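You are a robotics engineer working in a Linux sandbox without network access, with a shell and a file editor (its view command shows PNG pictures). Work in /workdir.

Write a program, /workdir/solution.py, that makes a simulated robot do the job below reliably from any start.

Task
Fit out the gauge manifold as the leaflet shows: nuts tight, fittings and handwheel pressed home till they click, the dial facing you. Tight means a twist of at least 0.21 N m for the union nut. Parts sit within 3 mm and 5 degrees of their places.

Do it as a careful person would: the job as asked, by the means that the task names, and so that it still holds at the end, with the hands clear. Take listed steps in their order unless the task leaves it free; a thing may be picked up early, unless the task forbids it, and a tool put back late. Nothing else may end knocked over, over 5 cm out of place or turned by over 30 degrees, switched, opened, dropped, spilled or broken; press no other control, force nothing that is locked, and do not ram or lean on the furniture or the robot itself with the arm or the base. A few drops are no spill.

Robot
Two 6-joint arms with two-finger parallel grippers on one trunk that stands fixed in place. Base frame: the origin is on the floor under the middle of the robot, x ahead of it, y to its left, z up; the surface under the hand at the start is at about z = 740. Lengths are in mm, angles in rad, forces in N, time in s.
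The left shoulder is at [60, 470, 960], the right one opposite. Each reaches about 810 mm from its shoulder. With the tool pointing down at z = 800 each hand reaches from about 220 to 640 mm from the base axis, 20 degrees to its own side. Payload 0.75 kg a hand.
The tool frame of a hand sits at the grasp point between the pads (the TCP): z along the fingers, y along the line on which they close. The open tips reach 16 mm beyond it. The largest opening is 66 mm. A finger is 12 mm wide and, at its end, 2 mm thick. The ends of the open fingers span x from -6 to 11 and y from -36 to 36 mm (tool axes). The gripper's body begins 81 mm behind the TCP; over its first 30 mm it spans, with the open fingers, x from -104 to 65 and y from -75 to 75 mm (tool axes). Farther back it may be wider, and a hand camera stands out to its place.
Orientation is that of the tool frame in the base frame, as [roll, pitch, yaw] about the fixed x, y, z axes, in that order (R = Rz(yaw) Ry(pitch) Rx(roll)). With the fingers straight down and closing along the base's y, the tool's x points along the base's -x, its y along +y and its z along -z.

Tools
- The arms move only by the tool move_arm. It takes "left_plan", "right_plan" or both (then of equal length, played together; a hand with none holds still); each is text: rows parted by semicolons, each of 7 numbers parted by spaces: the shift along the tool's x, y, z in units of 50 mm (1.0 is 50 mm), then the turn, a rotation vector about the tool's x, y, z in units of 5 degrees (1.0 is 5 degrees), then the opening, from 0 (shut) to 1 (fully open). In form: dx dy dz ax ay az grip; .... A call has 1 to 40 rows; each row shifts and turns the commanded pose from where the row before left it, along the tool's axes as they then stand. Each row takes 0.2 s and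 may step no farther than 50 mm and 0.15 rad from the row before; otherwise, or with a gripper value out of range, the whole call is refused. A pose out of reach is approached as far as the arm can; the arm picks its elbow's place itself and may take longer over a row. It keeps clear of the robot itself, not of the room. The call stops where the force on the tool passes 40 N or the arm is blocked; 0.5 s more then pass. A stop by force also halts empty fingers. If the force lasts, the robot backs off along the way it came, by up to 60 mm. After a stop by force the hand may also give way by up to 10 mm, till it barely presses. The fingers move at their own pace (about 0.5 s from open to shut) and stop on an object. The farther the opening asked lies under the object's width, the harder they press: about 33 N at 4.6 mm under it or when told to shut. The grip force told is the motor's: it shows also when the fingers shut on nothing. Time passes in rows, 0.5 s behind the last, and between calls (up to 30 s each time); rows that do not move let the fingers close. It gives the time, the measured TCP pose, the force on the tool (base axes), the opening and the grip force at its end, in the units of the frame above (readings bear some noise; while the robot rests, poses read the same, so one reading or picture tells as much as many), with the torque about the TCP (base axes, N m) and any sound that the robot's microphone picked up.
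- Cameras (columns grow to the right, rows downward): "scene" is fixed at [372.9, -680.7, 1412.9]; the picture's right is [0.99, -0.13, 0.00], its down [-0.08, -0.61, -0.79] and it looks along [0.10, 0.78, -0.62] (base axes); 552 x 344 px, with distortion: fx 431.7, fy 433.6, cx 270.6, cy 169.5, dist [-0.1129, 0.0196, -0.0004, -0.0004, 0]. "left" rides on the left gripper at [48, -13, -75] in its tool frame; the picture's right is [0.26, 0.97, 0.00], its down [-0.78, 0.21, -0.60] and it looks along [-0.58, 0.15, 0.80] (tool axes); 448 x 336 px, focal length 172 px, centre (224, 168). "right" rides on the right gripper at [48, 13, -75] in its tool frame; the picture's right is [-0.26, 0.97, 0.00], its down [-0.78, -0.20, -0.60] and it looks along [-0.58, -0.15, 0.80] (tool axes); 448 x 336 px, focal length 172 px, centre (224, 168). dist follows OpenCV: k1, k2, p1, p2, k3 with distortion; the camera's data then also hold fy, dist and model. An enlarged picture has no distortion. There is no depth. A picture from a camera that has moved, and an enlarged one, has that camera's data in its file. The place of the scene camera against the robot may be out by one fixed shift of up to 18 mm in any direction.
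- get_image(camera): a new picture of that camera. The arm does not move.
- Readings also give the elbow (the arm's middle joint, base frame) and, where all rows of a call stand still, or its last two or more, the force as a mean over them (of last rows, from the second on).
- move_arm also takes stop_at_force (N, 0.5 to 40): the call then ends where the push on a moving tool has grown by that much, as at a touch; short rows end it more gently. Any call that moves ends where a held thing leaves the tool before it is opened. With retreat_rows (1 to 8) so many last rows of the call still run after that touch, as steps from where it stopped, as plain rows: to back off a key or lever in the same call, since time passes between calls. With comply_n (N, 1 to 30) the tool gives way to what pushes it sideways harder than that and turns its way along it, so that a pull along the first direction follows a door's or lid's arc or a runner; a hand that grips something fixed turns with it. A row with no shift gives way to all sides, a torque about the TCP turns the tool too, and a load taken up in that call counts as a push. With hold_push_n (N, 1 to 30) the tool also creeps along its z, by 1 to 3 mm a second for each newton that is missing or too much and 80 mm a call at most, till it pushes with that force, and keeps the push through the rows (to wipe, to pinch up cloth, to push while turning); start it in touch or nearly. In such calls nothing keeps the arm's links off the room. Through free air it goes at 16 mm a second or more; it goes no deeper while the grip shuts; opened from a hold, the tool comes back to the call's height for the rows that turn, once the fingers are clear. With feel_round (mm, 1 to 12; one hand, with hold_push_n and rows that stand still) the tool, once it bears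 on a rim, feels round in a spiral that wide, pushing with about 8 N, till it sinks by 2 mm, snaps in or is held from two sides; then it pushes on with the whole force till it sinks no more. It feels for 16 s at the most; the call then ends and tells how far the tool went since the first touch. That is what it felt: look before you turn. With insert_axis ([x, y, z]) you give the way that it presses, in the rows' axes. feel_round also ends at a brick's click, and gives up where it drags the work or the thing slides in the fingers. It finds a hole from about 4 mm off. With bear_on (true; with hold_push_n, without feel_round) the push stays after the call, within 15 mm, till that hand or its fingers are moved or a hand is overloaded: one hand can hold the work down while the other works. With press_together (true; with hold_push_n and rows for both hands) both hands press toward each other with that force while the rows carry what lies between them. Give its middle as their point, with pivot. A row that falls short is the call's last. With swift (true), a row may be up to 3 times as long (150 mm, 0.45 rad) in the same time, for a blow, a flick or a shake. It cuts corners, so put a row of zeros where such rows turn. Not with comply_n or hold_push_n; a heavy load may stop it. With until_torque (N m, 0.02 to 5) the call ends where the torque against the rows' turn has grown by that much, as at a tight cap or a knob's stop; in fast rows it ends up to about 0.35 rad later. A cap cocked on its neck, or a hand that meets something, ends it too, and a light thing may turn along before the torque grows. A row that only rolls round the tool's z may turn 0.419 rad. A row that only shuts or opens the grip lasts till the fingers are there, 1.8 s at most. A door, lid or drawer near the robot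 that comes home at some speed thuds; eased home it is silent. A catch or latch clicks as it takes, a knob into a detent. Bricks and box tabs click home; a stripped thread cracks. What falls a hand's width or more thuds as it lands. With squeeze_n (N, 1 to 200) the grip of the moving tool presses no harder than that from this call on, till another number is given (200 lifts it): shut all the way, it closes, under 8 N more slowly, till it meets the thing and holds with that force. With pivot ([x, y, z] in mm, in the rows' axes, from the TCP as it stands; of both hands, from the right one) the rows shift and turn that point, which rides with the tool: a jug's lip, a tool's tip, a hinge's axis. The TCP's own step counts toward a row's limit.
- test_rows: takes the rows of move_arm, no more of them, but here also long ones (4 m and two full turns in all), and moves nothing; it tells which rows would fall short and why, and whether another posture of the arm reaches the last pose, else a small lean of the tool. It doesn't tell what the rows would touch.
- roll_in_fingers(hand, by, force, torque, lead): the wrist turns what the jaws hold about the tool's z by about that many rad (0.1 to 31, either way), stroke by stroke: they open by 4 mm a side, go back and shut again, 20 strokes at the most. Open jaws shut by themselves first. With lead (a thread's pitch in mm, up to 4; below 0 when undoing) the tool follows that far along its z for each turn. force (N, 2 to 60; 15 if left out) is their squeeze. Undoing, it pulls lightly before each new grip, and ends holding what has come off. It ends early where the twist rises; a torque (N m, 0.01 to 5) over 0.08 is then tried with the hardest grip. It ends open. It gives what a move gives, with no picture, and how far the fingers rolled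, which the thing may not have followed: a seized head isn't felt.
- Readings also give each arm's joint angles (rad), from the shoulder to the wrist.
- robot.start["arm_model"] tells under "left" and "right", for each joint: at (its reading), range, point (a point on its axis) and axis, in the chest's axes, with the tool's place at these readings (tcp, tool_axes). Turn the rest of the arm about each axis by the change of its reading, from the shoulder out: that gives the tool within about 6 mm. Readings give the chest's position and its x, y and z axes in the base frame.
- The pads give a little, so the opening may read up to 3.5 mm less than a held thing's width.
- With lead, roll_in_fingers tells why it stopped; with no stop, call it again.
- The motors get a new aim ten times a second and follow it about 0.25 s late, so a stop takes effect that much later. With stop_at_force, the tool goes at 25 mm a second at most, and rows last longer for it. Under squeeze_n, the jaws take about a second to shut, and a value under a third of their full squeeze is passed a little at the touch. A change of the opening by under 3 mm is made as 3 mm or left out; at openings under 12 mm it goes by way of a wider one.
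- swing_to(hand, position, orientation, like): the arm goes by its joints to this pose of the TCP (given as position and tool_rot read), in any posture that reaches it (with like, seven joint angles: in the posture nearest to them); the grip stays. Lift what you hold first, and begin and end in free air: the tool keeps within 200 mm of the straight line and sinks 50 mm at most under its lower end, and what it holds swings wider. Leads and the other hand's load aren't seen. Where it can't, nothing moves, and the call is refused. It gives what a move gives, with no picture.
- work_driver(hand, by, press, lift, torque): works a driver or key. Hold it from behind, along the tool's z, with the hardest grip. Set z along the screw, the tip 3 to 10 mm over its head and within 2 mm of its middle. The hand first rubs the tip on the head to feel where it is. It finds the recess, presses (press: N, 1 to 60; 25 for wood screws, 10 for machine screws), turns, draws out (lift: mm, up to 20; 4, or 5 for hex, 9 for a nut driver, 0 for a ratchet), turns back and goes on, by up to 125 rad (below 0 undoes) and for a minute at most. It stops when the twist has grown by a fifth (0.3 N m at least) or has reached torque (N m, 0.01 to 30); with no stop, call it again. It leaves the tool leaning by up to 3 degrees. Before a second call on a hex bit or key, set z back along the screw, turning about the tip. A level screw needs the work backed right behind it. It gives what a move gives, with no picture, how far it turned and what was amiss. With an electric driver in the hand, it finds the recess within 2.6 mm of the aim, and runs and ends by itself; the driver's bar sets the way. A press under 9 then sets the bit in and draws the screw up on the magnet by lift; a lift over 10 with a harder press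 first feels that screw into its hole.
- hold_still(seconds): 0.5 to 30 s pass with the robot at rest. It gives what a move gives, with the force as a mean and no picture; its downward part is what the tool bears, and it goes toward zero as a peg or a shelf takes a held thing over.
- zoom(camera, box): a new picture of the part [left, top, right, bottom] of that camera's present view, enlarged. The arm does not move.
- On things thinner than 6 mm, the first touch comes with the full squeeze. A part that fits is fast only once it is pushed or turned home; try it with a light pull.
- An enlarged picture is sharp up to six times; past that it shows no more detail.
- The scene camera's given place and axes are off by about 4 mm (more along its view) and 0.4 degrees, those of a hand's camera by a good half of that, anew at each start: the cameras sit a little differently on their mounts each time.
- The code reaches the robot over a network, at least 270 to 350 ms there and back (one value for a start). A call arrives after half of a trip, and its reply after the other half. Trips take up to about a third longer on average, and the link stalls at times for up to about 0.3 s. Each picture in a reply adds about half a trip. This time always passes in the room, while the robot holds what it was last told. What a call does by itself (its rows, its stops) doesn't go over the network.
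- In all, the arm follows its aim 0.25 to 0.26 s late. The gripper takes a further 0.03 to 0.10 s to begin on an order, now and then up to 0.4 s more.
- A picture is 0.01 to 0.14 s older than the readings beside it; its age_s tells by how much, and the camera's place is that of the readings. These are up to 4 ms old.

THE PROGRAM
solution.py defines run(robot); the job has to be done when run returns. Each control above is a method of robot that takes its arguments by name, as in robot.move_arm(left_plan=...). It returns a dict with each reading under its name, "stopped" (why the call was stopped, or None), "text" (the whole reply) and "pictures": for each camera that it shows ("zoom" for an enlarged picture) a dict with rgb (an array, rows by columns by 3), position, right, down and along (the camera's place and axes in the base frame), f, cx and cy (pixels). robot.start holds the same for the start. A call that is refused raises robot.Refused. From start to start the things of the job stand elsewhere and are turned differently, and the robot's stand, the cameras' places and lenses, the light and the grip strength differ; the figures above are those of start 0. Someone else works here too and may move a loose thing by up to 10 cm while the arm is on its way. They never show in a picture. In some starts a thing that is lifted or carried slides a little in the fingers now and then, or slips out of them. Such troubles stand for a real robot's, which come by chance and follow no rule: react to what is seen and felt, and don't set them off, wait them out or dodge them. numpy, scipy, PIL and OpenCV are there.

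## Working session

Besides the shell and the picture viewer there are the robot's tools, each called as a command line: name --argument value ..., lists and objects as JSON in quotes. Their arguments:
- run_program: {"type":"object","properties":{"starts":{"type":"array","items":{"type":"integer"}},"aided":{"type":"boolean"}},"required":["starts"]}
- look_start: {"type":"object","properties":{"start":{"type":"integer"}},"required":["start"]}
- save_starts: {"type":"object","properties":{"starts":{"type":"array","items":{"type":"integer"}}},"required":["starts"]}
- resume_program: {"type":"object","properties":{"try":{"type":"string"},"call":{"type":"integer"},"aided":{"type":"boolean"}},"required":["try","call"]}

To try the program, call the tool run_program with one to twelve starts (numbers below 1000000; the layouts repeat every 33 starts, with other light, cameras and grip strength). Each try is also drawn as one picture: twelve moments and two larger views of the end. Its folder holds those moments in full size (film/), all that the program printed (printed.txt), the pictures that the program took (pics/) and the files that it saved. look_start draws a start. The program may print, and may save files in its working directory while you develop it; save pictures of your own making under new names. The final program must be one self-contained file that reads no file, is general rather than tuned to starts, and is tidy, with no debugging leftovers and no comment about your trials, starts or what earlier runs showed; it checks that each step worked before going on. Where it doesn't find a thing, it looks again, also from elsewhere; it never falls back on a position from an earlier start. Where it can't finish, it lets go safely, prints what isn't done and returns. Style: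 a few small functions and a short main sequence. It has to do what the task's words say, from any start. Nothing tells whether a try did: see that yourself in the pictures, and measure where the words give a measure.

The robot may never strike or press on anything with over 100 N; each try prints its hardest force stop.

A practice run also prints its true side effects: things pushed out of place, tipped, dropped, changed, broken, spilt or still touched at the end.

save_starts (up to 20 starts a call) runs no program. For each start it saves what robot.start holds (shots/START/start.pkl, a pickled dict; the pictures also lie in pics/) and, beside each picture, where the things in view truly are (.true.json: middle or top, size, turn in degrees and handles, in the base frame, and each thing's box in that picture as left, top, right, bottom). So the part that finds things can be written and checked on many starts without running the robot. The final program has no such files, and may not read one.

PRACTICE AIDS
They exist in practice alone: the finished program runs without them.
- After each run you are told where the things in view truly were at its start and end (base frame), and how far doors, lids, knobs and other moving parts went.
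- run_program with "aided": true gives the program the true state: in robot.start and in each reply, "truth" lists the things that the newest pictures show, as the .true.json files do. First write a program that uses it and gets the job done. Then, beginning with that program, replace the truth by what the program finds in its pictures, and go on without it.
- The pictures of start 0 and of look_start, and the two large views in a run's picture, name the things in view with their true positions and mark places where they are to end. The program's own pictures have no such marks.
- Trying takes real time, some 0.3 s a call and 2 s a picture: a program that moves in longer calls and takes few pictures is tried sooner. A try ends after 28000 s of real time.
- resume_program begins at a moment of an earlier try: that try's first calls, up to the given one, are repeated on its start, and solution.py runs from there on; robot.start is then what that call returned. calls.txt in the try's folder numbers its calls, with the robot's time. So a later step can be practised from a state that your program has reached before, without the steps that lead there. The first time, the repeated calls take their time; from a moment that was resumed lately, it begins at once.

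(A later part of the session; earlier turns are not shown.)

```bash
cd /workdir/dev; cat src/10_geometry.py src/20_vision.py
```

```text
"""Fit out the gauge manifold: ferrules, union nuts, fittings, handwheel.

All places are in the manifold's frame (mm): the origin is on the bench under
the bar, x runs across it away from the robot, y along it and z up.  Each arm
calibrates itself in that frame from its own camera's pictures of the manifold.
"""
from contextlib import suppress
from dataclasses import dataclass
from functools import cache
from itertools import combinations, product

import cv2
import numpy as np
from scipy.ndimage import gaussian_filter1d
from scipy.spatial.transform import Rotation

UP = np.array([0.0, 0.0, 1.0])
BENCH_Z = 740.0

# The manifold and its rack.
PORTS = {"dial": 120.0, "sensor": 54.0, "vent": -12.0, "hose": -78.0}
PORT_TOP, VALVE_Y, STEM_TOP = 56.0, -140.0, 62.0
FEET_Y = (87.0, -111.0)
RACK_X = 110.0
SLOTS = {"vent": -110.0, "dial": -40.0, "hose": 30.0, "sensor": 100.0}

# Each part as slices from its foot up: from, to, half sizes in x and y, radius.
SHAPES = {
    "ferrule": [(0, 12, 0, 0, 8)],
    "nut": [(0, 18.5, 0, 0, 16)],
    "handwheel": [(0, 14, 0, 0, 8), (14, 24, 0, 0, 16.5)],
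    "hose": [(0, 40, 0, 0, 6), (40, 52, 0, 0, 9), (52, 78, 0, 0, 7)],
    "vent": [(0, 40, 0, 0, 6), (40, 56, 0, 0, 11), (56, 70, 0, 0, 12.5)],
    "sensor": [(0, 40, 0, 0, 6), (40, 88, 0, 0, 15), (88, 96, 0, 0, 6)],
    "dial": [(0, 47, 0, 0, 7), (54, 89, 11, 24.5, 0), (47, 96, 11, 17, 0)],
}

# The arms.
UPPER_ARM, FOREARM, HAND, ELBOW_BEND = 305.87, 300.0, 199.8, 0.196
SHOULDERS = {"left": np.array([60.0, 470.0, 960.0]), "right": np.array([60.0, -470.0, 960.0])}
FULL_OPENING = 66.0
PAD_X, TIP_Z = 3.15, 16.0


class Failed(Exception):
    """A step could not be done."""


class Upset(Failed):
    """A move did not go as planned, but the step may be tried again."""


# ---------------------------------------------------------------- geometry

def vec(*values):
    return np.array(values, float)


def unit(v):
    return v / np.linalg.norm(v, axis=-1, keepdims=True)


def rot_z(a):
    c, s, o = np.cos(a), np.sin(a), 0.0 * a
    return np.array([[c, s, o], [-s, c, o], [o, o, o + 1]]).T


def rot_y(a):
    c, s, o = np.cos(a), np.sin(a), 0.0 * a
    return np.array([[c, o, -s], [o, o + 1, o], [s, o, c]]).T


def turn(rotvec):
    return Rotation.from_rotvec(rotvec).as_matrix()


def rotvec(R):
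    return Rotation.from_matrix(R).as_rotvec()


def attitude(yaw, tilt):
    """Tool axes: fingers down, leaning `tilt` degrees toward the heading `yaw`."""
    return rot_z(np.radians(yaw)) @ rot_y(np.pi - np.radians(tilt))


@dataclass
class Pose:
    """A place and axes, or a row of such."""
    p: np.ndarray
    R: np.ndarray

    def __matmul__(self, other):
        if isinstance(other, Pose):
            return Pose(self.p + (self.R @ other.p[..., None])[..., 0], self.R @ other.R)
        return (self.p[:, None] if self.p.ndim > 1 else self.p) + np.asarray(other, float) @ self.R.swapaxes(-1, -2)

    def __getitem__(self, which):
        return Pose(self.p[which], self.R[which])

    def inv(self):
        return Pose(-self.R.T @ self.p, self.R.T)

    def shifted(self, by):
        return Pose(self.p + by, self.R)

    def nudged(self, step):
        """Shifted by step[:3] and turned about its own origin by step[3:]."""
        return Pose(self.p + step[:3], turn(step[3:]) @ self.R)

    def minus(self, other):
        return np.r_[self.p - other.p, rotvec(self.R @ other.R.T)]

    def swung(self, centre, angle):
        """Turned about the upright line through `centre`."""
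        Q = rot_z(angle)
        return Pose(centre + Q @ (self.p - centre), Q @ self.R)


def upright(p, yaw=0.0):
    return Pose(np.array(p, float), rot_z(yaw))


def links(q):
    """Joint points, joint axes and tool pose, measured from the shoulder, for joint angles or a row of such."""
    q = q.T
    waist = rot_z(q[0])
    fore = waist @ rot_y(q[1] + q[2])
    rolled = fore @ rot_z(q[3])
    R = rolled @ rot_y(q[4]) @ rot_z(q[5])
    elbow = UPPER_ARM * (waist @ rot_y(q[1] + ELBOW_BEND))[..., 2]
    wrist = elbow + FOREARM * fore[..., 2]
    points = np.array([0 * elbow, 0 * elbow, elbow, wrist, wrist, wrist])
    axes = np.array([waist[..., 2], waist[..., 1], waist[..., 1], fore[..., 2], rolled[..., 1], R[..., 2]])
    return points, axes, Pose(wrist + HAND * R[..., 2], R)


def forward(q):
    return links(q)[2]


def inverse(pose):
    """Joint angles for a tool pose measured from the shoulder."""
    x, y, z = (pose.p - HAND * pose.R[..., 2]).T
    bend = np.arccos(np.clip((x * x + y * y + z * z - UPPER_ARM ** 2 - FOREARM ** 2) / (2 * UPPER_ARM * FOREARM), -1, 1))
    lean = np.arctan2(np.hypot(x, y), z) - np.arctan2(FOREARM * np.sin(bend), UPPER_ARM + FOREARM * np.cos(bend))
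    waist = np.arctan2(y, x)
    W = (rot_y(-lean - bend) @ rot_z(-waist) @ pose.R).T
    return vec(waist, lean - ELBOW_BEND, bend + ELBOW_BEND, np.arctan2(W[2, 1], W[2, 0]),
               np.arccos(np.clip(W[2, 2], -1, 1)), np.arctan2(W[1, 2], -W[0, 2])).T


def jacobian(q, point):
    """How a point riding on the tool shifts, and the tool turns, with each joint."""
    points, axes, _ = links(q)
    return np.vstack([np.cross(axes, point - points).T, axes.T])


def solid(x, y, z0, z1, half_x=0.0, half_y=0.0, radius=0.0):
    """An upright box, cylinder or rounded box."""
    return vec(x, y, z0, z1, half_x, half_y, radius)


def beyond(a, b):
    """Signed distance to a corner, from those to its two faces."""
    return np.where((a > 0) & (b > 0), np.sqrt(a * a + b * b), np.maximum(a, b))


def distances(points, solids):
    """Signed distance from each point to each solid."""
    s, p = np.asarray(solids), points[..., None, :]
    side = beyond(np.abs(p[..., 0] - s[:, 0]) - s[:, 4], np.abs(p[..., 1] - s[:, 1]) - s[:, 5]) - s[:, 6]
    return beyond(side, np.maximum(s[:, 2] - p[..., 2], p[..., 2] - s[:, 3]))


def clearance(points, solids, enough=20.0):
    """The least distance from a cloud of points, or from each of several, to the solids, up to `enough`."""
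    s, corners = np.asarray(solids), points.reshape(-1, 3)
    half = s[:, 4:6] + s[:, 6:] + enough
    near = ((np.c_[s[:, :2] - half, s[:, 2] - enough] < corners.max(0))
            & (np.c_[s[:, :2] + half, s[:, 3] + enough] > corners.min(0))).all(1)
    return distances(points, s[near]).min((-2, -1), initial=enough)


def hidden(eye, points, solids):
    """Which points have a solid's bounding box between them and the eye."""
    s = np.asarray(solids)
    half = s[:, 4:6] + 0.9 * s[:, 6:] - 0.5
    low, high = np.c_[s[:, :2] - half, s[:, 2] + 0.5], np.c_[s[:, :2] + half, s[:, 3] - 0.5]
    start, way = points[:, None], (eye - points)[:, None] + 1e-9
    a, b = (low - start) / way, (high - start) / way
    enter, leave = np.minimum(a, b).max(-1), np.maximum(a, b).min(-1)
    return ((enter < leave) & (leave > 0) & (enter < 1)).any(1)


def fixture_solids():
    solids = [solid(0, -4.7, 10, 38, 18.5, 164), solid(0, 172, 10, 38, 15, 14),
              solid(0, VALVE_Y, 38, 50, radius=13), solid(0, VALVE_Y, 50, STEM_TOP, radius=4),
              solid(RACK_X, -5, 0, 25, 15, 130), solid(RACK_X, -5, 0, 6.5, 15, 148)]
    solids += [solid(0, y, 0, 10.5, 39, 10.5) for y in FEET_Y]
    solids += [solid(x, y, 10, 13.7, radius=5.8) for x in (-31, 31) for y in FEET_Y]
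    return solids + [solid(0, y, 38, PORT_TOP, radius=12.5) for y in PORTS.values()]


@dataclass(eq=False)
class Part:
    """A part, with its frame at the middle of its foot and z along its axis."""
    kind: str
    pose: Pose
    fitted: bool = False

    @property
    def foot(self):
        return self.pose.p

    @property
    def standing(self):
        return self.pose.R[2, 2] > 0.97

    @property
    def middle(self):
        return self.pose @ middle_of(self.kind)

    def solids(self):
        solids, square = [], abs(self.pose.R[0, 0]) > 0.98
        for z0, z1, half_x, half_y, radius in SHAPES[self.kind]:
            if self.standing:
                x, y, _ = self.pose @ (UP * (z0 + z1) / 2)
                size = (half_x, half_y, radius) if square else (0, 0, np.hypot(half_x, half_y) + radius)
                solids.append(solid(x, y, self.foot[2] + z0, self.foot[2] + z1, *size))
            else:
                thick = radius + half_x
                spine = lattice([0], np.linspace(-1, 1, 3 if half_y else 1) * max(half_y - thick, 0),
                                np.linspace(z0 + 4, z1 - 4, int((z1 - z0) / 10) + 1))
                solids += [solid(x, y, 0, z + thick, radius=thick) for x, y, z in self.pose @ spine]
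        return solids


def middle_of(kind):
    return UP * SHAPES[kind][-1][1] / 2


def ring(z, radius, count):
    a = np.arange(count) * 2 * np.pi / count
    return np.c_[radius * np.cos(a), radius * np.sin(a), np.full(count, z)]


@cache
def hull_points(kind):
    return np.concatenate([ring(z, radius, 10) if radius else lattice([-half_x, half_x], [-half_y, 0, half_y], [z])
                           for z0, z1, half_x, half_y, radius in SHAPES[kind] for z in np.linspace(z0, z1, 3)])


def finger_corners(width, side):
    """Cross-sections (level, corner, xyz) of one finger in the tool frame."""
    levels = [(TIP_Z, -1.7, 8.0, 0.0, 2.4), (-32, -20, 18.5, 4.7, 23), (-48, -29, 30, 6, 26), (-72, -20, 21, 6, 27)]
    return np.array([[(x, side * (width / 2 + y), z) for x, y in ((x0, y0), (x1, y0), (x1, y1), (x0, y1))]
                     for z, x0, x1, y0, y1 in levels])


def lattice(xs, ys, zs):
    return np.stack(np.meshgrid(xs, ys, zs), -1).reshape(-1, 3).astype(float)


@cache
def hand_points(width, side):
    """Points on the fingers, and on the gripper's body and camera, in the tool frame."""
    fingers = []
    for corners in (finger_corners(width, 1), finger_corners(width, -1)):
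        rings = np.concatenate([np.linspace(a, b, count)[:-1] for a, b, count in zip(corners, corners[1:], (10, 4, 4))])
        fingers.append(np.linspace(rings, np.roll(rings, 1, 1), 4)[:-1].reshape(-1, 3))
    across, camera = np.linspace(-75, 75, 13), -side * vec(2, 13, 24)
    body = [lattice([-18, 0, 18], across, [-75]), lattice([-26, 26], across, [-97]),
            lattice(np.linspace(-102, -38, 6), np.linspace(-24, 24, 5), [-94]),
            lattice([-104], [-24, 0, 24], [-108, -122, -136]),
            lattice([55], camera, [-71]), lattice([43, 67], camera, [-83]),
            lattice([33], [-25, 0, 25], np.arange(-112, -215, -12))]
    return np.concatenate(fingers), np.concatenate(body)


# ---------------------------------------------------------------- pictures

class Picture:
    """A pinhole picture, the pose of its camera and the pixels that the hand covers."""

    def __init__(self, data, pose=None):
        self.rgb = data["rgb"].astype(np.float32)
        self.f, self.centre = data["f"], vec(data["cx"], data["cy"]) - 0.5
        self.size = vec(*self.rgb.shape[1::-1])
        axes = turn(rotvec(np.column_stack([data["right"], data["down"], data["along"]])))
        self.pose = pose or Pose(np.array(data["position"], float), axes)
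        self.covered = np.zeros(self.rgb.shape[:2], np.uint8)
        grey = self.rgb.mean(2)
        self.grey = grey / np.clip(np.percentile(grey, 75), 60, None)
        red, green, blue = cv2.split(np.log(cv2.GaussianBlur(self.rgb, (0, 0), 0.7) + 15))
        self.colour = cv2.merge([0.3 * (red + green + blue), red - green, green - blue])

    def pixels(self, local):
        return self.centre + self.f * local[..., :2] / np.maximum(local[..., 2:], 1.0)

    def project(self, points):
        return self.pixels(self.pose.inv() @ points)

    def on_level(self, uv, z):
        """Where the ray through a pixel meets the height z."""
        ray = self.pose.R @ np.r_[(uv - self.centre) / self.f, 1.0]
        return self.pose.p + ray * (z - self.pose.p[2]) / min(ray[2], -1e-6)

    def paint(self, mask, points, border):
        """Mark in a mask the convex body that the points span."""
        hull = cv2.convexHull(self.project(points).clip(-1e4, 1e4).astype(np.int32))
        cv2.fillConvexPoly(mask, hull, 1)
        cv2.polylines(mask, [hull], True, 1, border)

    def shows(self, uv):
        inside = ((uv > 3) & (uv < self.size - 4)).all(-1)
        u, v = np.moveaxis(np.round(uv).clip(0, self.size - 1).astype(int), -1, 0)
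        return inside & (self.covered[v, u] == 0)


# An edge model is an array (sample, 3, xyz) of point, tangent and way to the brighter side.

def line(a, b, bright, count):
    a, b = vec(*a), vec(*b)
    points = a + (np.arange(count)[:, None] + 0.5) / count * (b - a)
    return np.stack(np.broadcast_arrays(points, unit(b - a), vec(*bright)), 1)


def circle(centre, radius, bright_outside, count=24):
    a = np.arange(count) * 2 * np.pi / count
    out = np.c_[np.cos(a), np.sin(a), 0 * a]
    return np.stack([vec(*centre) + radius * out, np.cross(UP, out), out if bright_outside else -out], 1)


def hexagon(centre, radius):
    corners = [centre + radius * vec(np.sin(a), np.cos(a), 0) for a in np.arange(7) * np.pi / 3]
    return np.concatenate([line(a, b, unit(centre - (a + b) / 2), 2) for a, b in zip(corners, corners[1:])])


def outline(a, b, out, z0, z1, eye, bright_outside, count):
    """The outline of an upright face from a to b: its foot if it faces the eye, else its top."""
    out = vec(*out, 0)
    z = z0 if (eye[:2] - a) @ out[:2] > 0 else z1
    return line((*a, z), (*b, z), out if bright_outside else -out, count)


def fixture_edges(eye):
    edges = [hexagon(vec(x, y, 13.7), 5.8) for x in (-31, 31) for y in FEET_Y]
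    edges += [hexagon(vec(RACK_X + 0.7, y, 6.7), 5.9) for y in (-144.8, 135.2)]
    for y in PORTS.values():
        edges += [circle((0, y, PORT_TOP), 8.77, True), circle((0, y, PORT_TOP), 11.73, False)]
    edges.append(outline((-15, -168.5), (15, -168.5), (0, -1), 9.6, 38.1, eye, False, 5))
    for s in (-1, 1):
        edges.append(outline((18.5 * s, -165), (18.5 * s, 155), (s, 0), 9.6, 38.1, eye, False, 30))
        x = RACK_X + 0.7 + 14.9 * s
        edges.append(outline((x, -130), (x, 120), (s, 0), 0, 25, eye, True, 24))
        for y in FEET_Y:
            edges.append(outline((39.2 * s, y - 8), (39.2 * s, y + 8), (s, 0), 0, 10.6, eye, True, 5))
            edges += [outline((22 * s, y + 10.5 * t), (38 * s, y + 10.5 * t), (0, t), 0, 10.6, eye, True, 5)
                      for t in (-1, 1)]
    return np.concatenate(edges)


def finger_edges(width):
    edges = []
    for s in (-1, 1):
        y = s * width / 2
        outer, back = vec(8.0, y + 2.4 * s, TIP_Z), vec(0.206, 0.425 * s, -1)
        inner, flank = vec(-1.7, y, TIP_Z), vec(-0.35, 0.096 * s, -1)
        edges += [line(outer + back, outer + 25 * back, (0, s, 1), 14),
                  line((7.0, y, TIP_Z), (-0.7, y, TIP_Z), (0, -s, 0), 10),
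                  line(inner + flank, inner + 40 * flank, (0, -s, 0), 14)]
    return np.concatenate(edges)


def project_edges(pic, edges, in_camera):
    """Pixels of the samples and their normals toward the brighter side."""
    points = edges[:, 0]
    uv = pic.pixels(in_camera @ points)
    along = pic.pixels(in_camera @ (points + 0.1 * edges[:, 1])) - uv
    bright = pic.pixels(in_camera @ (points + 0.1 * edges[:, 2])) - uv
    normal = unit(np.c_[-along[:, 1], along[:, 0]] + 1e-12)
    return uv, normal * np.sign((normal * bright).sum(1))[:, None]


def find_steps(image, uv, normal, reach):
    """Offset along each normal of the best step (dark to bright, or any change of colour), and its strength."""
    t = np.arange(-reach - 2, reach + 2.01, 0.5)
    at = (uv[:, None] + t[:, None] * normal[:, None]).astype(np.float32)
    profile = cv2.remap(image, at, None, cv2.INTER_LINEAR, borderMode=cv2.BORDER_REPLICATE)
    slope = 2 * gaussian_filter1d(profile, 1.6, axis=1, order=1, mode="nearest")
    if image.ndim == 3:
        slope = np.linalg.norm(slope, axis=2)
    peak = (slope >= np.roll(slope, 1, 1)) & (slope >= np.roll(slope, -1, 1)) & (np.abs(t) <= reach)
    merit = np.where(peak, slope * np.exp(-0.5 * (t / reach) ** 2), 0)
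    i, k = np.arange(len(uv)), merit.argmax(1).clip(1, len(t) - 2)
    before, top, after = slope[i, k - 1], slope[i, k], slope[i, k + 1]
    offset = t[k] + 0.25 * (before - after) / np.minimum(before - 2 * top + after, -1e-6)
    return offset, np.where(merit[i, k] > 0, top, 0)


PROBES = np.diag([1e-2] * 3 + [1e-4] * 3)


@dataclass
class Fit:
    pose: Pose
    information: np.ndarray
    found: int
    share: float

    @property
    def merit(self):
        return self.found * self.share ** 2


def align(pic, model, prior, spread, reach, start=None, thing=None):
    """Refine a pose until the model's edges lie on the picture's.

    model(pose) gives pairs of image and edges.  The pose is that of the edges'
    frame, or, where `thing` gives that frame, the pose of the camera.
    `spread` is the covariance of `prior`, `reach` the first search range in pixels.
    """
    pose, stiffness = start or prior, np.linalg.inv(spread)
    finest = 1.5 * np.sqrt(pic.f / 172)
    in_camera = (lambda x: x.inv() @ thing) if thing else (lambda x: pic.pose.inv() @ x)
    for reach in np.geomspace(max(reach, 1.5 * finest), finest, 5):
        points, normals, targets, weights = [], [], [], []
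        for image, edges in model(pose):
            uv, normal = project_edges(pic, edges, in_camera(pose))
            seen = pic.shows(uv)
            if not seen.any():
                return Fit(pose, np.zeros((6, 6)), 0, 0.0)
            offset, strength = find_steps(image, uv[seen], normal[seen], reach)
            points.append(edges[seen, 0])
            normals.append(normal[seen])
            targets.append(uv[seen] + offset[:, None] * normal[seen])
            weights.append(np.clip(strength / 0.05, 0, 1) * (strength > 0.012))
        points, normals, targets, weights = map(np.concatenate, (points, normals, targets, weights))

        def misfit(x):
            return ((pic.pixels(in_camera(x) @ points) - targets) * normals).sum(1)

        for _ in range(3):
            r = misfit(pose)
            J = np.array([(misfit(pose.nudged(d)) - r) / d.sum() for d in PROBES]).T
            w = weights ** 2 / (1 + (4 * r / reach) ** 2) / (0.4 * reach) ** 2
            information = J.T @ (w[:, None] * J)
            pose = pose.nudged(-np.linalg.solve(information + stiffness,
                                                J.T @ (w * r) + stiffness @ pose.minus(prior)))
    good = (weights > 0.25) & (np.abs(misfit(pose)) < 0.5 * finest)
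    return Fit(pose, information, int(good.sum()), good.sum() / max(len(good), 1))


def spread_of(shift, degrees):
    return np.diag(np.r_[np.broadcast_to(shift, 3), np.radians(np.broadcast_to(degrees, 3))] ** 2.0)


def edge_field(image, blur, floor):
    """Gradient directions of the image, fading out where it is flat."""
    smooth = cv2.GaussianBlur(image, (0, 0), blur)
    gradient = np.dstack([cv2.Sobel(smooth, cv2.CV_32F, 1, 0), cv2.Sobel(smooth, cv2.CV_32F, 0, 1)]) / 8
    return gradient / (np.linalg.norm(gradient, axis=2, keepdims=True) + floor)


def coarse_turns(pic, edges, degrees):
    """The few turns of the camera, within so many degrees, that best lay the edges on the picture."""
    field = edge_field(pic.grey, 1.6 * pic.f / 172, 0.012) * (pic.covered == 0)[..., None]
    _, normal = project_edges(pic, edges, pic.pose.inv())
    across, about = np.arange(-degrees, degrees + 0.1, 0.8), np.arange(-degrees, degrees + 0.1, 2.0) * 0.7
    turns = np.radians(np.stack(np.meshgrid(across, across, about), -1).reshape(-1, 3))
    local = pic.pose.inv() @ edges[:, 0]
    score = []
    for chunk in np.array_split(turns, len(turns) // 500 + 1):
        uv = pic.pixels(local @ turn(chunk))
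        u, v = np.moveaxis(np.round(uv).clip(0, pic.size - 1).astype(int), -1, 0)
        score.append((field[v, u] * normal).sum((1, 2)))
    score, best = np.concatenate(score), []
    for _ in range(4):
        best.append(turns[score.argmax()])
        score[np.linalg.norm((turns - best[-1]) * [1, 1, 0.5], axis=1) < np.radians(2)] = -np.inf
    return [Pose(pic.pose.p, pic.pose.R @ turn(t)) for t in best]


def locate_camera(pic, solids, spread):
    """Fit the camera's pose to the manifold in its picture; None if the manifold is not made out."""
    def model(pose):
        edges = fixture_edges(pose.p)
        return [(pic.grey, edges[~hidden(pose.p, edges[:, 0], solids)])]

    distance = np.linalg.norm(pic.pose.p - vec(0, np.clip(pic.pose.p[1], -150, 150), 40))
    doubt = np.sqrt(np.diag(spread)[3:].max()) + np.sqrt(np.diag(spread)[:3].max()) / distance
    if doubt > np.radians(1.2):
        starts, reach = coarse_turns(pic, model(pic.pose)[0][1], min(13, 3 * np.degrees(doubt))), 0.035
    else:
        starts, reach = [pic.pose], 2.5 * doubt
    fit = max((align(pic, model, pic.pose, spread, reach * pic.f, start, upright([0, 0, 0])) for start in starts),
              key=lambda fit: fit.merit)
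    return fit if fit.found >= (100 if len(starts) > 1 else 30) and fit.share > 0.55 else None


def colour_blobs(pic, channel):
    """Middles of the largest patches in which one colour channel clearly leads."""
    rgb = cv2.GaussianBlur(pic.rgb, (0, 0), 1)
    lead = (rgb[..., channel] + 10) / (np.delete(rgb, channel, 2).max(2) + 10)
    mask = (lead > (1.7, 1.25, 1.45)[channel]) & (pic.covered == 0)
    _, _, stats, middles = cv2.connectedComponentsWithStats(mask.astype(np.uint8))
    order = 1 + np.argsort(-stats[1:, cv2.CC_STAT_AREA])[:12]
    return [(middles[i], stats[i, cv2.CC_STAT_AREA]) for i in order]


def guess_manifold(pic, bench=BENCH_Z):
    """Rough pose of the manifold in the picture's frame, from the red vent and the blue sensor in the rack."""
    def candidates(channel, height, face):
        for uv, area in colour_blobs(pic, channel):
            place = pic.on_level(uv, bench + height)
            size = area * ((pic.pose.inv() @ place)[2] / pic.f) ** 2 / face
            if 0.25 < size < 2.5:
                yield place, abs(np.log(size))

    span, guesses = SLOTS["sensor"] - SLOTS["vent"], []
    for vent, vent_doubt in candidates(0, 68, 600):
        for sensor, sensor_doubt in candidates(2, 70, 1400):
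            way = sensor - vent
            stretch, heading = np.hypot(*way[:2]) / span, np.arctan2(-way[0], way[1])
            if 0.8 < stretch < 1.25 and abs(heading) < 0.8:
                middle = vec(*(vent + sensor)[:2] / 2, bench)
                origin = middle - rot_z(heading) @ vec(RACK_X, SLOTS["vent"] + span / 2, 0)
                guesses.append((vent_doubt + sensor_doubt + 8 * abs(stretch - 1), Pose(origin, rot_z(heading))))
    return min(guesses, key=lambda guess: guess[0])[1] if guesses else None
```

```bash
cd /workdir/dev; cat src/25_parts.py src/30_arm.py
```

```text
# ---------------------------------------------------------------- seeing the parts

# Each part as a body of revolution: heights over its foot and radii, outside and in its bore.
STEM = [(0.5, 5.8), (39.8, 5.8)]
PROFILES = {
    "ferrule": ([(0, 7.05), (0.8, 8.05), (11, 8.05), (12, 7.05)], [(0, 7.05), (1, 6.05), (11, 6.05), (12, 7.05)]),
    "nut": ([(0, 15.1), (1, 16), (17.7, 15.9), (18.5, 15.4)],
            [(0, 13.2), (1, 12.3), (14.4, 12.3), (14.4, 7.5), (15.4, 6.6), (17.3, 6.6), (18.5, 7.5)]),
    "handwheel": ([(0.3, 7.6), (14.5, 7.6), (14.5, 15.8), (23, 15.8), (24, 15.05)], []),
    "hose": (STEM + [(39.8, 8.85), (52, 8.85), (55.3, 6.85), (63.4, 5.1), (63.4, 6.85), (71.4, 5.1), (71.4, 6.85),
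                     (78.2, 4.7)], [(0.5, 3.7), (78.2, 3.7)]),
    "vent": (STEM + [(39.8, 10.9), (56.3, 10.9), (56.3, 12.45), (69.4, 12.35)], []),
    "sensor": (STEM + [(39.8, 14), (49.4, 14), (49.4, 14.95), (84.8, 14.95), (87.9, 13), (87.9, 5.9), (95.8, 5.9)], []),
    "dial": (STEM, []),
}
DIAL_FACE = vec(-10.7, 0, 71.3)
FURTHER_BODIES = {
    "dial": [(Pose(DIAL_FACE, rot_y(np.pi / 2)), [(0, 22.5), (2, 24.6), (21, 24.6)], [])],
    "handwheel": [(upright(lobe), [(15.5, 5.5), (22.5, 5.5)], []) for lobe in ring(0, 12.3, 6)],
}

# Tilts of its axis in which each part can rest on the bench.
RESTS = {"ferrule": (0, 90), "nut": (0, 90, 180), "handwheel": (0, 60, 90, 180), "hose": (90,), "vent": (85,),
         "sensor": (90,), "dial": (90, -90)}


def resting(kind, tilt, heading, place):
    """The pose of a part that rests on the bench with its middle over a place."""
    R = rot_z(np.radians(heading)) @ rot_y(np.radians(tilt))
    return Pose(vec(*(place - R @ middle_of(kind))[:2], -(hull_points(kind) @ R[2]).min()), R)


def body_edges(profile, bore, eye):
    """Rings and outlines of a body of revolution, with the eye in its frame."""
    edges = [circle((0, 0, z), r, True, int(14 + 2 * r)) for z, r in dict.fromkeys(profile + bore)]
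    for (z0, r0), (z1, r1) in zip(profile, profile[1:]):
        if z1 - z0 > 5:
            level = (r0 + (r1 - r0) * (eye[2] - z0) / (z1 - z0)) / (np.hypot(*eye[:2]) + 1e-6)
            for side in (-1, 1) * int(abs(level) < 1):
                out = rot_z(np.arctan2(eye[1], eye[0]) + side * np.arccos(level))[:, 0]
                edges.append(line(r0 * out + z0 * UP, r1 * out + z1 * UP, out, int((z1 - z0) / 2.5)))
    return np.concatenate(edges)


def part_edges(kind, eye):
    """The edges of a part that an eye at this place in its frame can see."""
    edges, bodies = [], [(upright([0, 0, 0]), *PROFILES[kind])] + FURTHER_BODIES.get(kind, [])
    for frame, profile, bore in bodies:
        local = body_edges(profile, bore, frame.inv() @ eye) @ frame.R.T
        local[:, 0] += frame.p
        edges.append(local)
    edges = np.concatenate(edges)
    rays = edges[:, :1] + np.geomspace(0.4, 80, 40)[:, None] * unit(eye - edges[:, :1])
    for frame, profile, bore in bodies:
        x, y, z = np.moveaxis(frame.inv() @ rays, -1, 0)
        outer, inner = (np.interp(z, *np.transpose(wall), 0, 0) if wall else -1 for wall in (profile, bore))
        free = ~((inner + 0.05 < np.hypot(x, y)) & (np.hypot(x, y) < outer - 0.05)).any(1)
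        edges, rays = edges[free], rays[free]
    return edges


def gradient_tensor(colour, blur, mask=1.0):
    """Local power of the colour's gradient, and its part in one direction as a complex number of twice that angle."""
    gradient = (cv2.Sobel(colour, cv2.CV_32F, 1, 0) + 1j * cv2.Sobel(colour, cv2.CV_32F, 0, 1)) / 8
    doubled, power = mask * (gradient ** 2).sum(2), mask * (np.abs(gradient) ** 2).sum(2)
    real, imaginary, power = cv2.split(cv2.GaussianBlur(np.dstack([doubled.real, doubled.imag, power]), (0, 0), blur))
    return power, real + 1j * imaginary


def spread_in(frame, pose, shift, degrees):
    """The spread of a pose that rides on a frame which may shift along, and turn about, its own axes."""
    lever = np.kron(np.eye(2), frame.R)
    lever[:3, 3:] = np.cross(frame.R.T, pose.p - frame.p).T
    return lever @ spread_of(shift, degrees) @ lever.T


DRAWS = np.random.default_rng(0).normal(size=(2000, 6)) * np.linspace(0, 1, 2000)[:, None] ** 0.25 * 1.4


def best_draws(pic, field, edges, pose, guess, within, count):
    """Scores and poses of the best few, no two alike, of many poses that move the edges by about so many mm."""
    prior, stiffness = guess[0], np.linalg.inv(guess[1])
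    scale = pic.f / np.linalg.norm(pose.p - pic.pose.p)
    centre, normal = project_edges(pic, edges, pic.pose.inv() @ pose)
    J = np.array([((pic.project(pose.nudged(d) @ edges[:, 0]) - centre) * normal).sum(1) / d.sum() for d in PROBES])
    steps = DRAWS @ np.linalg.cholesky(np.linalg.inv(stiffness + J @ J.T / (len(edges) + 1) / (within * scale) ** 2)).T
    uv = pic.project(Pose(pose.p + steps[:, :3], turn(steps[:, 3:]) @ pose.R) @ edges[:, 0])
    u, v = np.moveaxis(np.round(uv).clip(0, pic.size - 1).astype(int), -1, 0)
    off = steps + pose.minus(prior)
    score = ((field[v, u] * (normal @ [1, -1j]) ** 2).real * pic.shows(uv)).sum(1) - 0.6 * (off @ stiffness * off).sum(1)
    for _ in range(count):
        best = score.argmax()
        yield score[best], pose.nudged(steps[best]), guess
        score[np.abs(uv - uv[best]).max((1, 2), initial=0) < min(within, 2) * scale] = -np.inf


def locate_part(pic, kind, guesses, solids=None):
    """Fit a part's pose to the picture, searching ever more finely round each guess (a pose and its spread)."""
    def model(pose):
        edges = part_edges(kind, pose.inv() @ pic.pose.p)
        if solids is not None:
            edges = edges[~hidden(pic.pose.p, pose @ edges[:, 0], solids)]
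        return [(pic.colour, edges)]

    scale = pic.f / np.linalg.norm(guesses[0][0].p - pic.pose.p)
    tracks = [(0, guess[0], guess) for guess in guesses]
    for blur, within, branches, kept in ((1.1, np.inf, 4, 10), (0.45, 0.8, 3, 6), (0.2, 0.35, 1, 3)):
        power, directed = gradient_tensor(pic.colour, max(1.0, blur * scale))
        field = directed / (power + 0.012 ** 2 / blur)
        tracks = [draw for _, pose, guess in tracks
                  for draw in best_draws(pic, field, model(pose)[0][1], pose, guess, within, branches)]
        tracks = sorted(tracks, key=lambda track: -track[0])[:kept]
    return max((align(pic, model, *guess, 0.5 * scale, pose) for _, pose, guess in tracks), key=lambda fit: fit.merit)


def spin_doubt(kind, for_dial=0.1):
    """By how many degrees to vary a part's turn about its own axis, which shows only in some kinds."""
    return {"handwheel": 20, "dial": for_dial}.get(kind, 0.1)


def rest_guesses(kind, tilt, spot):
    """Guesses of a part's pose in one of its rests, with some bit of it seen at a spot."""
    if tilt % 180 == 0:
        size = SHAPES[kind][-1][-1]
        return [(resting(kind, tilt, 0, spot), spread_of([0.6 * size, 0.6 * size, 1], [0.5, 0.5, spin_doubt(kind)]))]
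    shift = [0.6 * middle_of(kind)[2] + 4, 8, 4]
    poses = [(resting(kind, tilt, heading, spot), upright(spot, np.radians(heading))) for heading in range(0, 360, 20)]
    return [(pose, spread_in(frame, pose, shift, [1, 4, 7])) for pose, frame in poses]


def strange_spots(pic, solids):
    """Pixels where the picture shows something on the plain bench that is not known, the clearest first."""
    known = pic.covered.copy()
    for x, y, z0, z1, half_x, half_y, radius in solids:
        corners = lattice([x - half_x, x + half_x], [y - half_y, y + half_y], [z0, z1 + 1])
        pic.paint(known, (corners[:, None] + ring(0, radius + 1.5, 12)).reshape(-1, 3), 4)
    power, directed = gradient_tensor(pic.colour, 3, known == 0)
    cornered = np.sqrt(np.maximum(power - np.abs(directed), 0))
    v, u = np.nonzero((cornered == cv2.dilate(cornered, np.ones((11, 11)))) & (cornered > 0.018))
    return np.c_[u, v][np.argsort(-cornered[v, u])]


def in_view(pic, camera, points, solids):
    """Which points a picture like this one would show well from another pose of the camera."""
    local = camera.inv() @ points
    seen = pic.shows(pic.pixels(local)) & (np.linalg.norm(local, axis=1) < 420) & (local[:, 2] > 100)
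    seen[seen] = ~hidden(camera.p, points[seen], solids)
    return seen


def convincing(kind, fit):
    """Whether enough edges were found; an empty port is much like a ferrule, and an upturned nut like a standing one."""
    part = Part(kind, fit.pose)
    least = {"ferrule": 0.75 if part.foot[2] > 20 else 0.68, "nut": 0.72 if part.standing else 0.62}.get(kind, 0.61)
    return fit.found >= 35 and fit.share > least


def looks_right(pic, part):
    """Whether the picture's colour where a part was fitted goes with its kind and the side it has up."""
    def colour_within(points):
        patch = np.zeros_like(pic.covered)
        pic.paint(patch, part.pose @ points, 1)
        return np.median(pic.colour[patch > pic.covered], 0) if (patch > pic.covered).any() else np.zeros(3)

    if part.kind == "dial":
        face_up = part.pose.R[2, 0] < 0
        face = DIAL_FACE + ring(0 if face_up else 21, 16, 8) @ rot_y(np.pi / 2).T
        return (colour_within(face)[0] > np.median(pic.colour[..., 0]) - 0.3) == face_up
    _, redness, yellowness = colour_within(hull_points(part.kind)[-30:])
    by_colour = "handwheel" if redness < -0.22 else "nut" if redness + yellowness > 0.4 else "ferrule"
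    return part.kind in (by_colour, *SLOTS)


# ---------------------------------------------------------------- the arms

READING_NOISE = spread_of(0.35, 0.08)
ENCODER_STEP = 2 * np.pi / 4096
JOINT_PLAY = np.radians([0.1, 1.15, 0.25, 0.1, 0.1, 0.17])
JOINT_STIFFNESS = 1000 * vec(43, 265, 227, 10.4, 37, 10.4)
JOINT_SAG = np.radians([0.0, 0.8, -0.1, 0.0, 0.25, 0.0])
PAD = vec(PAD_X, 0, 11)


def by_joints(start, end):
    count = int(np.abs((end - start) / [0.05, 0.05, 0.08, 0.1, 0.1, 0.12]).max()) + 1
    return list(np.linspace(start, end, count + 1)[1:])


class Arm:
    """One arm with its calibration, its camera and what is known of its joints' friction.

    The calibration holds the shoulder's place (3), the joints' zero errors (6)
    and the error of the camera's mount (6).
    """

    def __init__(self, robot, name):
        self.robot, self.name = robot, name
        self.side, self.clicks, self.jolted = 1 if name == "left" else -1, 0, True
        self.take(robot.start)
        self.aim, self.unloaded, self.opening = self.q, self.q, FULL_OPENING
        self.sag, self.sense = JOINT_SAG, np.zeros(6)
        self.mount = self.read.inv() @ Picture(robot.start["pictures"][name]).pose
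        self.mount_spread = spread_of(2.5, 0.3)
        self.place_in(upright([0, 0, 0]))
        self.held = self.grasp = None
        self.shunned = []

    def take(self, reply):
        self.reply = reply
        self.read = Pose(vec(*reply[self.name + "_position"]),
                         Rotation.from_euler("xyz", reply[self.name + "_tool_rot"]).as_matrix())
        coarse = np.delete(reply[self.name + "_joint angles"], 2) * [-self.side, 1, 1, -self.side, 1, -self.side]
        tool = forward(coarse)
        J = jacobian(coarse, tool.p)
        miss = self.read.shifted(-SHOULDERS[self.name]).minus(tool)
        self.q = coarse + ENCODER_STEP ** 2 / 12 * J.T @ np.linalg.solve(
            ENCODER_STEP ** 2 / 12 * J @ J.T + spread_of(0.25, 0.05), miss)
        self.width = reply[self.name + "_grip_width"]
        self.clicks += "snap" in reply.get("text", "")
        self.jolted |= bool(reply.get("stopped")) or np.linalg.norm(reply[self.name + "_wrist_force"]) > 34
        return reply

    # Calibration.

    def place_in(self, manifold):
        """Begin the calibration anew from a rough pose of the manifold in the base frame."""
        self.manifold, self.sightings = manifold, []
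        self.first = np.r_[manifold.inv() @ SHOULDERS[self.name], -rotvec(manifold.R)[2], np.zeros(11)]
        self.calibration = self.first.copy()
        self.first_spread = np.diag(np.r_[18, 18, 5, np.radians([2.5, 1, 1, 3, 2, 3]), np.zeros(6)] ** 2)
        self.first_spread[9:, 9:] = self.mount_spread
        self.spread = self.first_spread

    @property
    def shoulder(self):
        return self.calibration[:3]

    @property
    def eye(self):
        """The camera's pose in the tool frame."""
        return self.mount.nudged(self.calibration[9:])

    def tool_at(self, q):
        return forward(q + self.calibration[3:9]).shifted(self.shoulder)

    @property
    def pose(self):
        return self.tool_at(self.q)

    def joints_for(self, pose):
        return inverse(pose.shifted(-self.shoulder)) - self.calibration[3:9]

    def camera_at(self, q):
        """The camera's pose and its derivative by the calibration."""
        tool = self.tool_at(q)
        camera = tool @ self.eye
        joints = jacobian(q + self.calibration[3:9], camera.p - self.shoulder)
        return camera, np.hstack([np.eye(6)[:, :3], joints, np.kron(np.eye(2), tool.R)])

    def learn(self, fit):
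        """Add a sighting of the manifold and solve the calibration again."""
        weight = np.linalg.solve(np.eye(6) + fit.information @ READING_NOISE, fit.information)
        self.sightings.append((self.q, fit.pose, weight))
        stiffness = np.linalg.inv(self.first_spread)
        for _ in range(3 if len(self.sightings) < 6 else 1):
            normal, pull = stiffness.copy(), stiffness @ (self.first - self.calibration)
            for q, seen, weight in self.sightings:
                camera, J = self.camera_at(q)
                miss = seen.minus(camera)
                trust = 1.0 if len(self.sightings) < 6 else 1 / (1 + miss @ weight @ miss / 30)
                normal += trust * J.T @ weight @ J
                pull += trust * J.T @ weight @ miss
            self.spread = np.linalg.inv(normal)
            self.calibration = self.calibration + self.spread @ pull

    def measure_mount(self):
        """Find the camera's place on the hand from the open fingertips in its picture."""
        reply = self.robot.zoom(camera=self.name, box=[144, 92, 304, 212])
        pic = Picture(reply["pictures"]["zoom"], self.mount)
        edges, tool = finger_edges(self.width), upright([0, 0, 0])
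        dark = np.minimum(pic.rgb.mean(2), 70) / 130
        rough = align(pic, lambda _: [(dark, edges)], self.mount, self.mount_spread, 30, thing=tool)
        fit = align(pic, lambda _: [(pic.grey, edges)], self.mount, self.mount_spread, 5, rough.pose, tool)
        if fit.share < 0.75:
            return False
        self.mount = fit.pose
        self.mount_spread = np.linalg.inv(fit.information + np.linalg.inv(self.mount_spread)) + spread_of(0.15, 0.02)
        return True

    # Pictures.

    def picture(self, around=None, radius=0.0):
        """The whole view, or an enlarged one of a ball of that radius round a place."""
        camera = self.pose @ self.eye
        if around is None:
            data = self.robot.get_image(camera=self.name)["pictures"][self.name]
        else:
            view = self.robot.start["pictures"][self.name]
            local, size = camera.inv() @ around, vec(*view["rgb"].shape[1::-1])
            half = size / size[1] * np.clip(view["f"] * radius / local[2], size[1] / 12, size[1] / 2.1)
            middle = np.clip(vec(view["cx"], view["cy"]) + view["f"] * local[:2] / local[2], half, size - half)
            box = [int(v) for v in np.r_[middle - half, middle + half]]
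            data = self.robot.zoom(camera=self.name, box=box)["pictures"]["zoom"]
        pic = Picture(data, camera)
        for side in (-1, 1):
            corners = self.pose @ finger_corners(self.width, side)
            pic.paint(pic.covered, corners[:2].reshape(-1, 3), 7)
            pic.paint(pic.covered, corners[1:].reshape(-1, 3), 7)
        return pic

    def sight(self, pic, solids):
        """Correct the picture's pose and the calibration by the manifold, if that is in view."""
        _, J = self.camera_at(self.q)
        fit = locate_camera(pic, solids, J @ self.spread @ J.T + READING_NOISE)
        if fit:
            self.learn(fit)
            pic.pose = fit.pose
        return fit

    def look_in_hand(self):
        """Measure how the held part sits between the fingers."""
        kind, pose = self.held.kind, self.pose @ self.grasp
        pic = self.picture(pose @ middle_of(kind), middle_of(kind)[2] + 17)
        spin = spread_in(pose, pose, 0.01, [0.01, 0.01, spin_doubt(kind)])
        for slide, pivot, cant in ((1.5, 2.5, 1.2), (7, 9, 4)):
            spread = spread_in(self.pose @ upright(PAD), pose, [slide, 0.5, slide], [cant, pivot, 1.2]) + spin
            fit = locate_part(pic, kind, [(pose, spread)])
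            if fit.found >= 25 and fit.share > 0.7:
                self.grasp = self.pose.inv() @ fit.pose
                return

    # Motion.

    def rows_through(self, aims):
        """Rows that lead the commanded pose through these joint angles."""
        rows = []
        for aim in aims:
            start, end = forward(self.aim), forward(aim)
            step = end.minus(start)
            count = int(max(np.linalg.norm(step[:3]) / 48, np.linalg.norm(step[3:]) / 0.145)) + 1
            for k in range(count):
                R = start.nudged(step * k / count).R
                rows.append(np.r_[R.T @ step[:3] / 50, np.degrees(R.T @ step[3:]) / 5] / count)
            self.aim = aim
        return rows

    def play_rows(self, rows, **options):
        for at in range(0, len(rows), 40):
            plan = "; ".join(" ".join(f"{v:.5f}" for v in (*row, self.opening / FULL_OPENING))
                             for row in rows[at:at + 40])
            reply = self.take(self.robot.move_arm(**{self.name + "_plan": plan}, **options))
            if reply["stopped"] or "out of reach" in reply["text"]:
                self.aim = self.unloaded = self.q
                if options and "torque" in (reply["stopped"] or ""):
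                    break
                raise Upset(reply["stopped"] or "a pose was out of reach")
        return self.reply

    def drive(self, path, push=None, **options):
        """Lead the joints along a path, aiming beyond it by their friction and sag.

        With `push`, the tool is in touch with something and presses down with that force.
        """
        aims, last, moved = [], self.q, False
        for q in path:
            moves = np.abs(q - last) > np.radians(0.015)
            sense = np.where(moves, np.sign(q - last), self.sense * 0.3)
            self.unloaded = np.where(moves, q - self.sag, self.unloaded - self.sense * JOINT_PLAY) + sense * JOINT_PLAY
            aims.append(self.unloaded - (push or 0) * jacobian(q, forward(q).p)[2] / JOINT_STIFFNESS)
            self.sense, last, moved = sense, q, moves
        reply = self.play_rows(self.rows_through(aims) + [np.zeros(6)], **options)
        if push is None and not reply["stopped"]:
            self.sag = (self.sag + 0.5 * moved * (self.q - last)).clip(JOINT_SAG - 0.04, JOINT_SAG + 0.04)
        if self.held and not self.holding:
            raise Upset(f"the {self.held.kind} slipped out")
        return reply

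    def step_to(self, goal, point, level):
        """Joint angles that bring a point of the tool to its place in the goal pose, or just over it if `level`.

        The waist and the wrist's pitch make the fine corrections, as they have the least friction.
        """
        miss = goal @ point - self.pose @ point
        J = jacobian(self.q + self.calibration[3:9], self.pose @ point - self.shoulder)[:3]
        step = self.joints_for(goal.shifted(-UP * miss[2] * level)) - self.q
        step *= np.abs(step) > np.radians([np.inf, np.inf, 1.2, 0.5, np.inf, 0.7])
        fine = [0, 4] if level else [0, 4, 1]
        step[fine] = np.linalg.solve(J[:len(fine), fine], (miss - J @ step)[:len(fine)])
        return self.q + step

    def settle(self, goal, point, tolerance):
        """Bring a point of the tool exactly over its place in the goal pose; tell how far off it is."""
        for _ in range(10):
            miss = goal @ point - self.pose @ point
            if np.hypot(*miss[:2]) < tolerance and miss[2] > -1.2:
                break
            self.drive([self.step_to(goal, point, level=miss[2] > -1.2)])
        return goal @ point - self.pose @ point

    def press(self, goal, point, force, sink=1.0):
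        """Push a point of the tool a step down (or pull it up) the line over its place in the goal pose.

        Tells its height over that place.
        """
        height = (self.pose @ point - goal @ point)[2]
        self.drive([self.step_to(goal.shifted(UP * (height - sink)), point, level=False)], push=force)
        return (self.pose @ point - goal @ point)[2]

    def lower(self, goal, point, tolerance, way=UP):
        """Come down to a pose in stages, keeping a point of the tool on the line that leads there."""
        for _ in range(6):
            if (height := (self.pose @ point - goal @ point) @ way) > 6:
                self.settle(goal.shifted(way * height), point, 2.5)
                self.go(goal.shifted(way * max(3, height - 14)), step=5)
        return self.settle(goal, point, tolerance)

    def ease(self):
        """Stop pushing."""
        self.drive([self.q], push=0)

    @property
    def holding(self):
        return self.width > 6 and self.opening == 0

    @property
    def twist(self):
        """The torque with which the wrist turns a thing clockwise about the vertical."""
        return vec(*self.reply[self.name + "_ft_torque"]) @ self.read.R[:, 2] / self.read.R[2, 2]

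    def straight(self, goal, step=30.0, start=None):
        """Joint angles along the straight line to a pose."""
        start = start or self.pose
        way = goal.minus(start)
        count = int(max(np.linalg.norm(way[:3]) / step, np.linalg.norm(way[3:]) / 0.11)) + 1
        return [self.joints_for(start.nudged(way * k / count)) for k in range(1, count + 1)]

    def go(self, goal, step=30.0):
        self.drive(self.straight(goal, step))

    def swing(self, goal):
        """Go by the joints, in free air."""
        self.drive(by_joints(self.q, self.joints_for(goal)))

    def reset_aim(self):
        """Command the present pose outright: rows are relative, and a jolt may change the commanded pose unannounced."""
        self.sag, self.sense, self.jolted = JOINT_SAG, np.zeros(6), False
        aim = self.q - self.sag
        tool = forward(aim).shifted(SHOULDERS[self.name])
        with suppress(self.robot.Refused):
            self.take(self.robot.swing_to(hand=self.name, position=tool.p.tolist(),
                                          orientation=Rotation.from_matrix(tool.R).as_euler("xyz").tolist(),
                                          like=list(self.reply[self.name + "_joint angles"])))
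            self.aim = self.unloaded = self.q if self.reply["stopped"] else aim

    def grip(self, opening):
        self.opening = min(opening, FULL_OPENING)
        self.play_rows([np.zeros(6)] * 2)

    def stretch(self, pose):
        """Distance from the shoulder to the wrist."""
        return np.linalg.norm(pose.p - HAND * pose.R[..., 2] - self.shoulder, axis=-1)

    def within_reach(self, pose, limit=595.0):
        """The pose, drawn in toward the shoulder if it lies too far out."""
        w = pose.p - HAND * pose.R[:, 2] - self.shoulder
        excess = np.hypot(*w[:2]) - np.sqrt(limit ** 2 - w[2] ** 2)
        return pose.shifted(-max(excess, 0) * unit(w * [1, 1, 0]))

    def heading_to(self, place):
        return np.degrees(np.arctan2(*(place - self.shoulder)[1::-1]))
```

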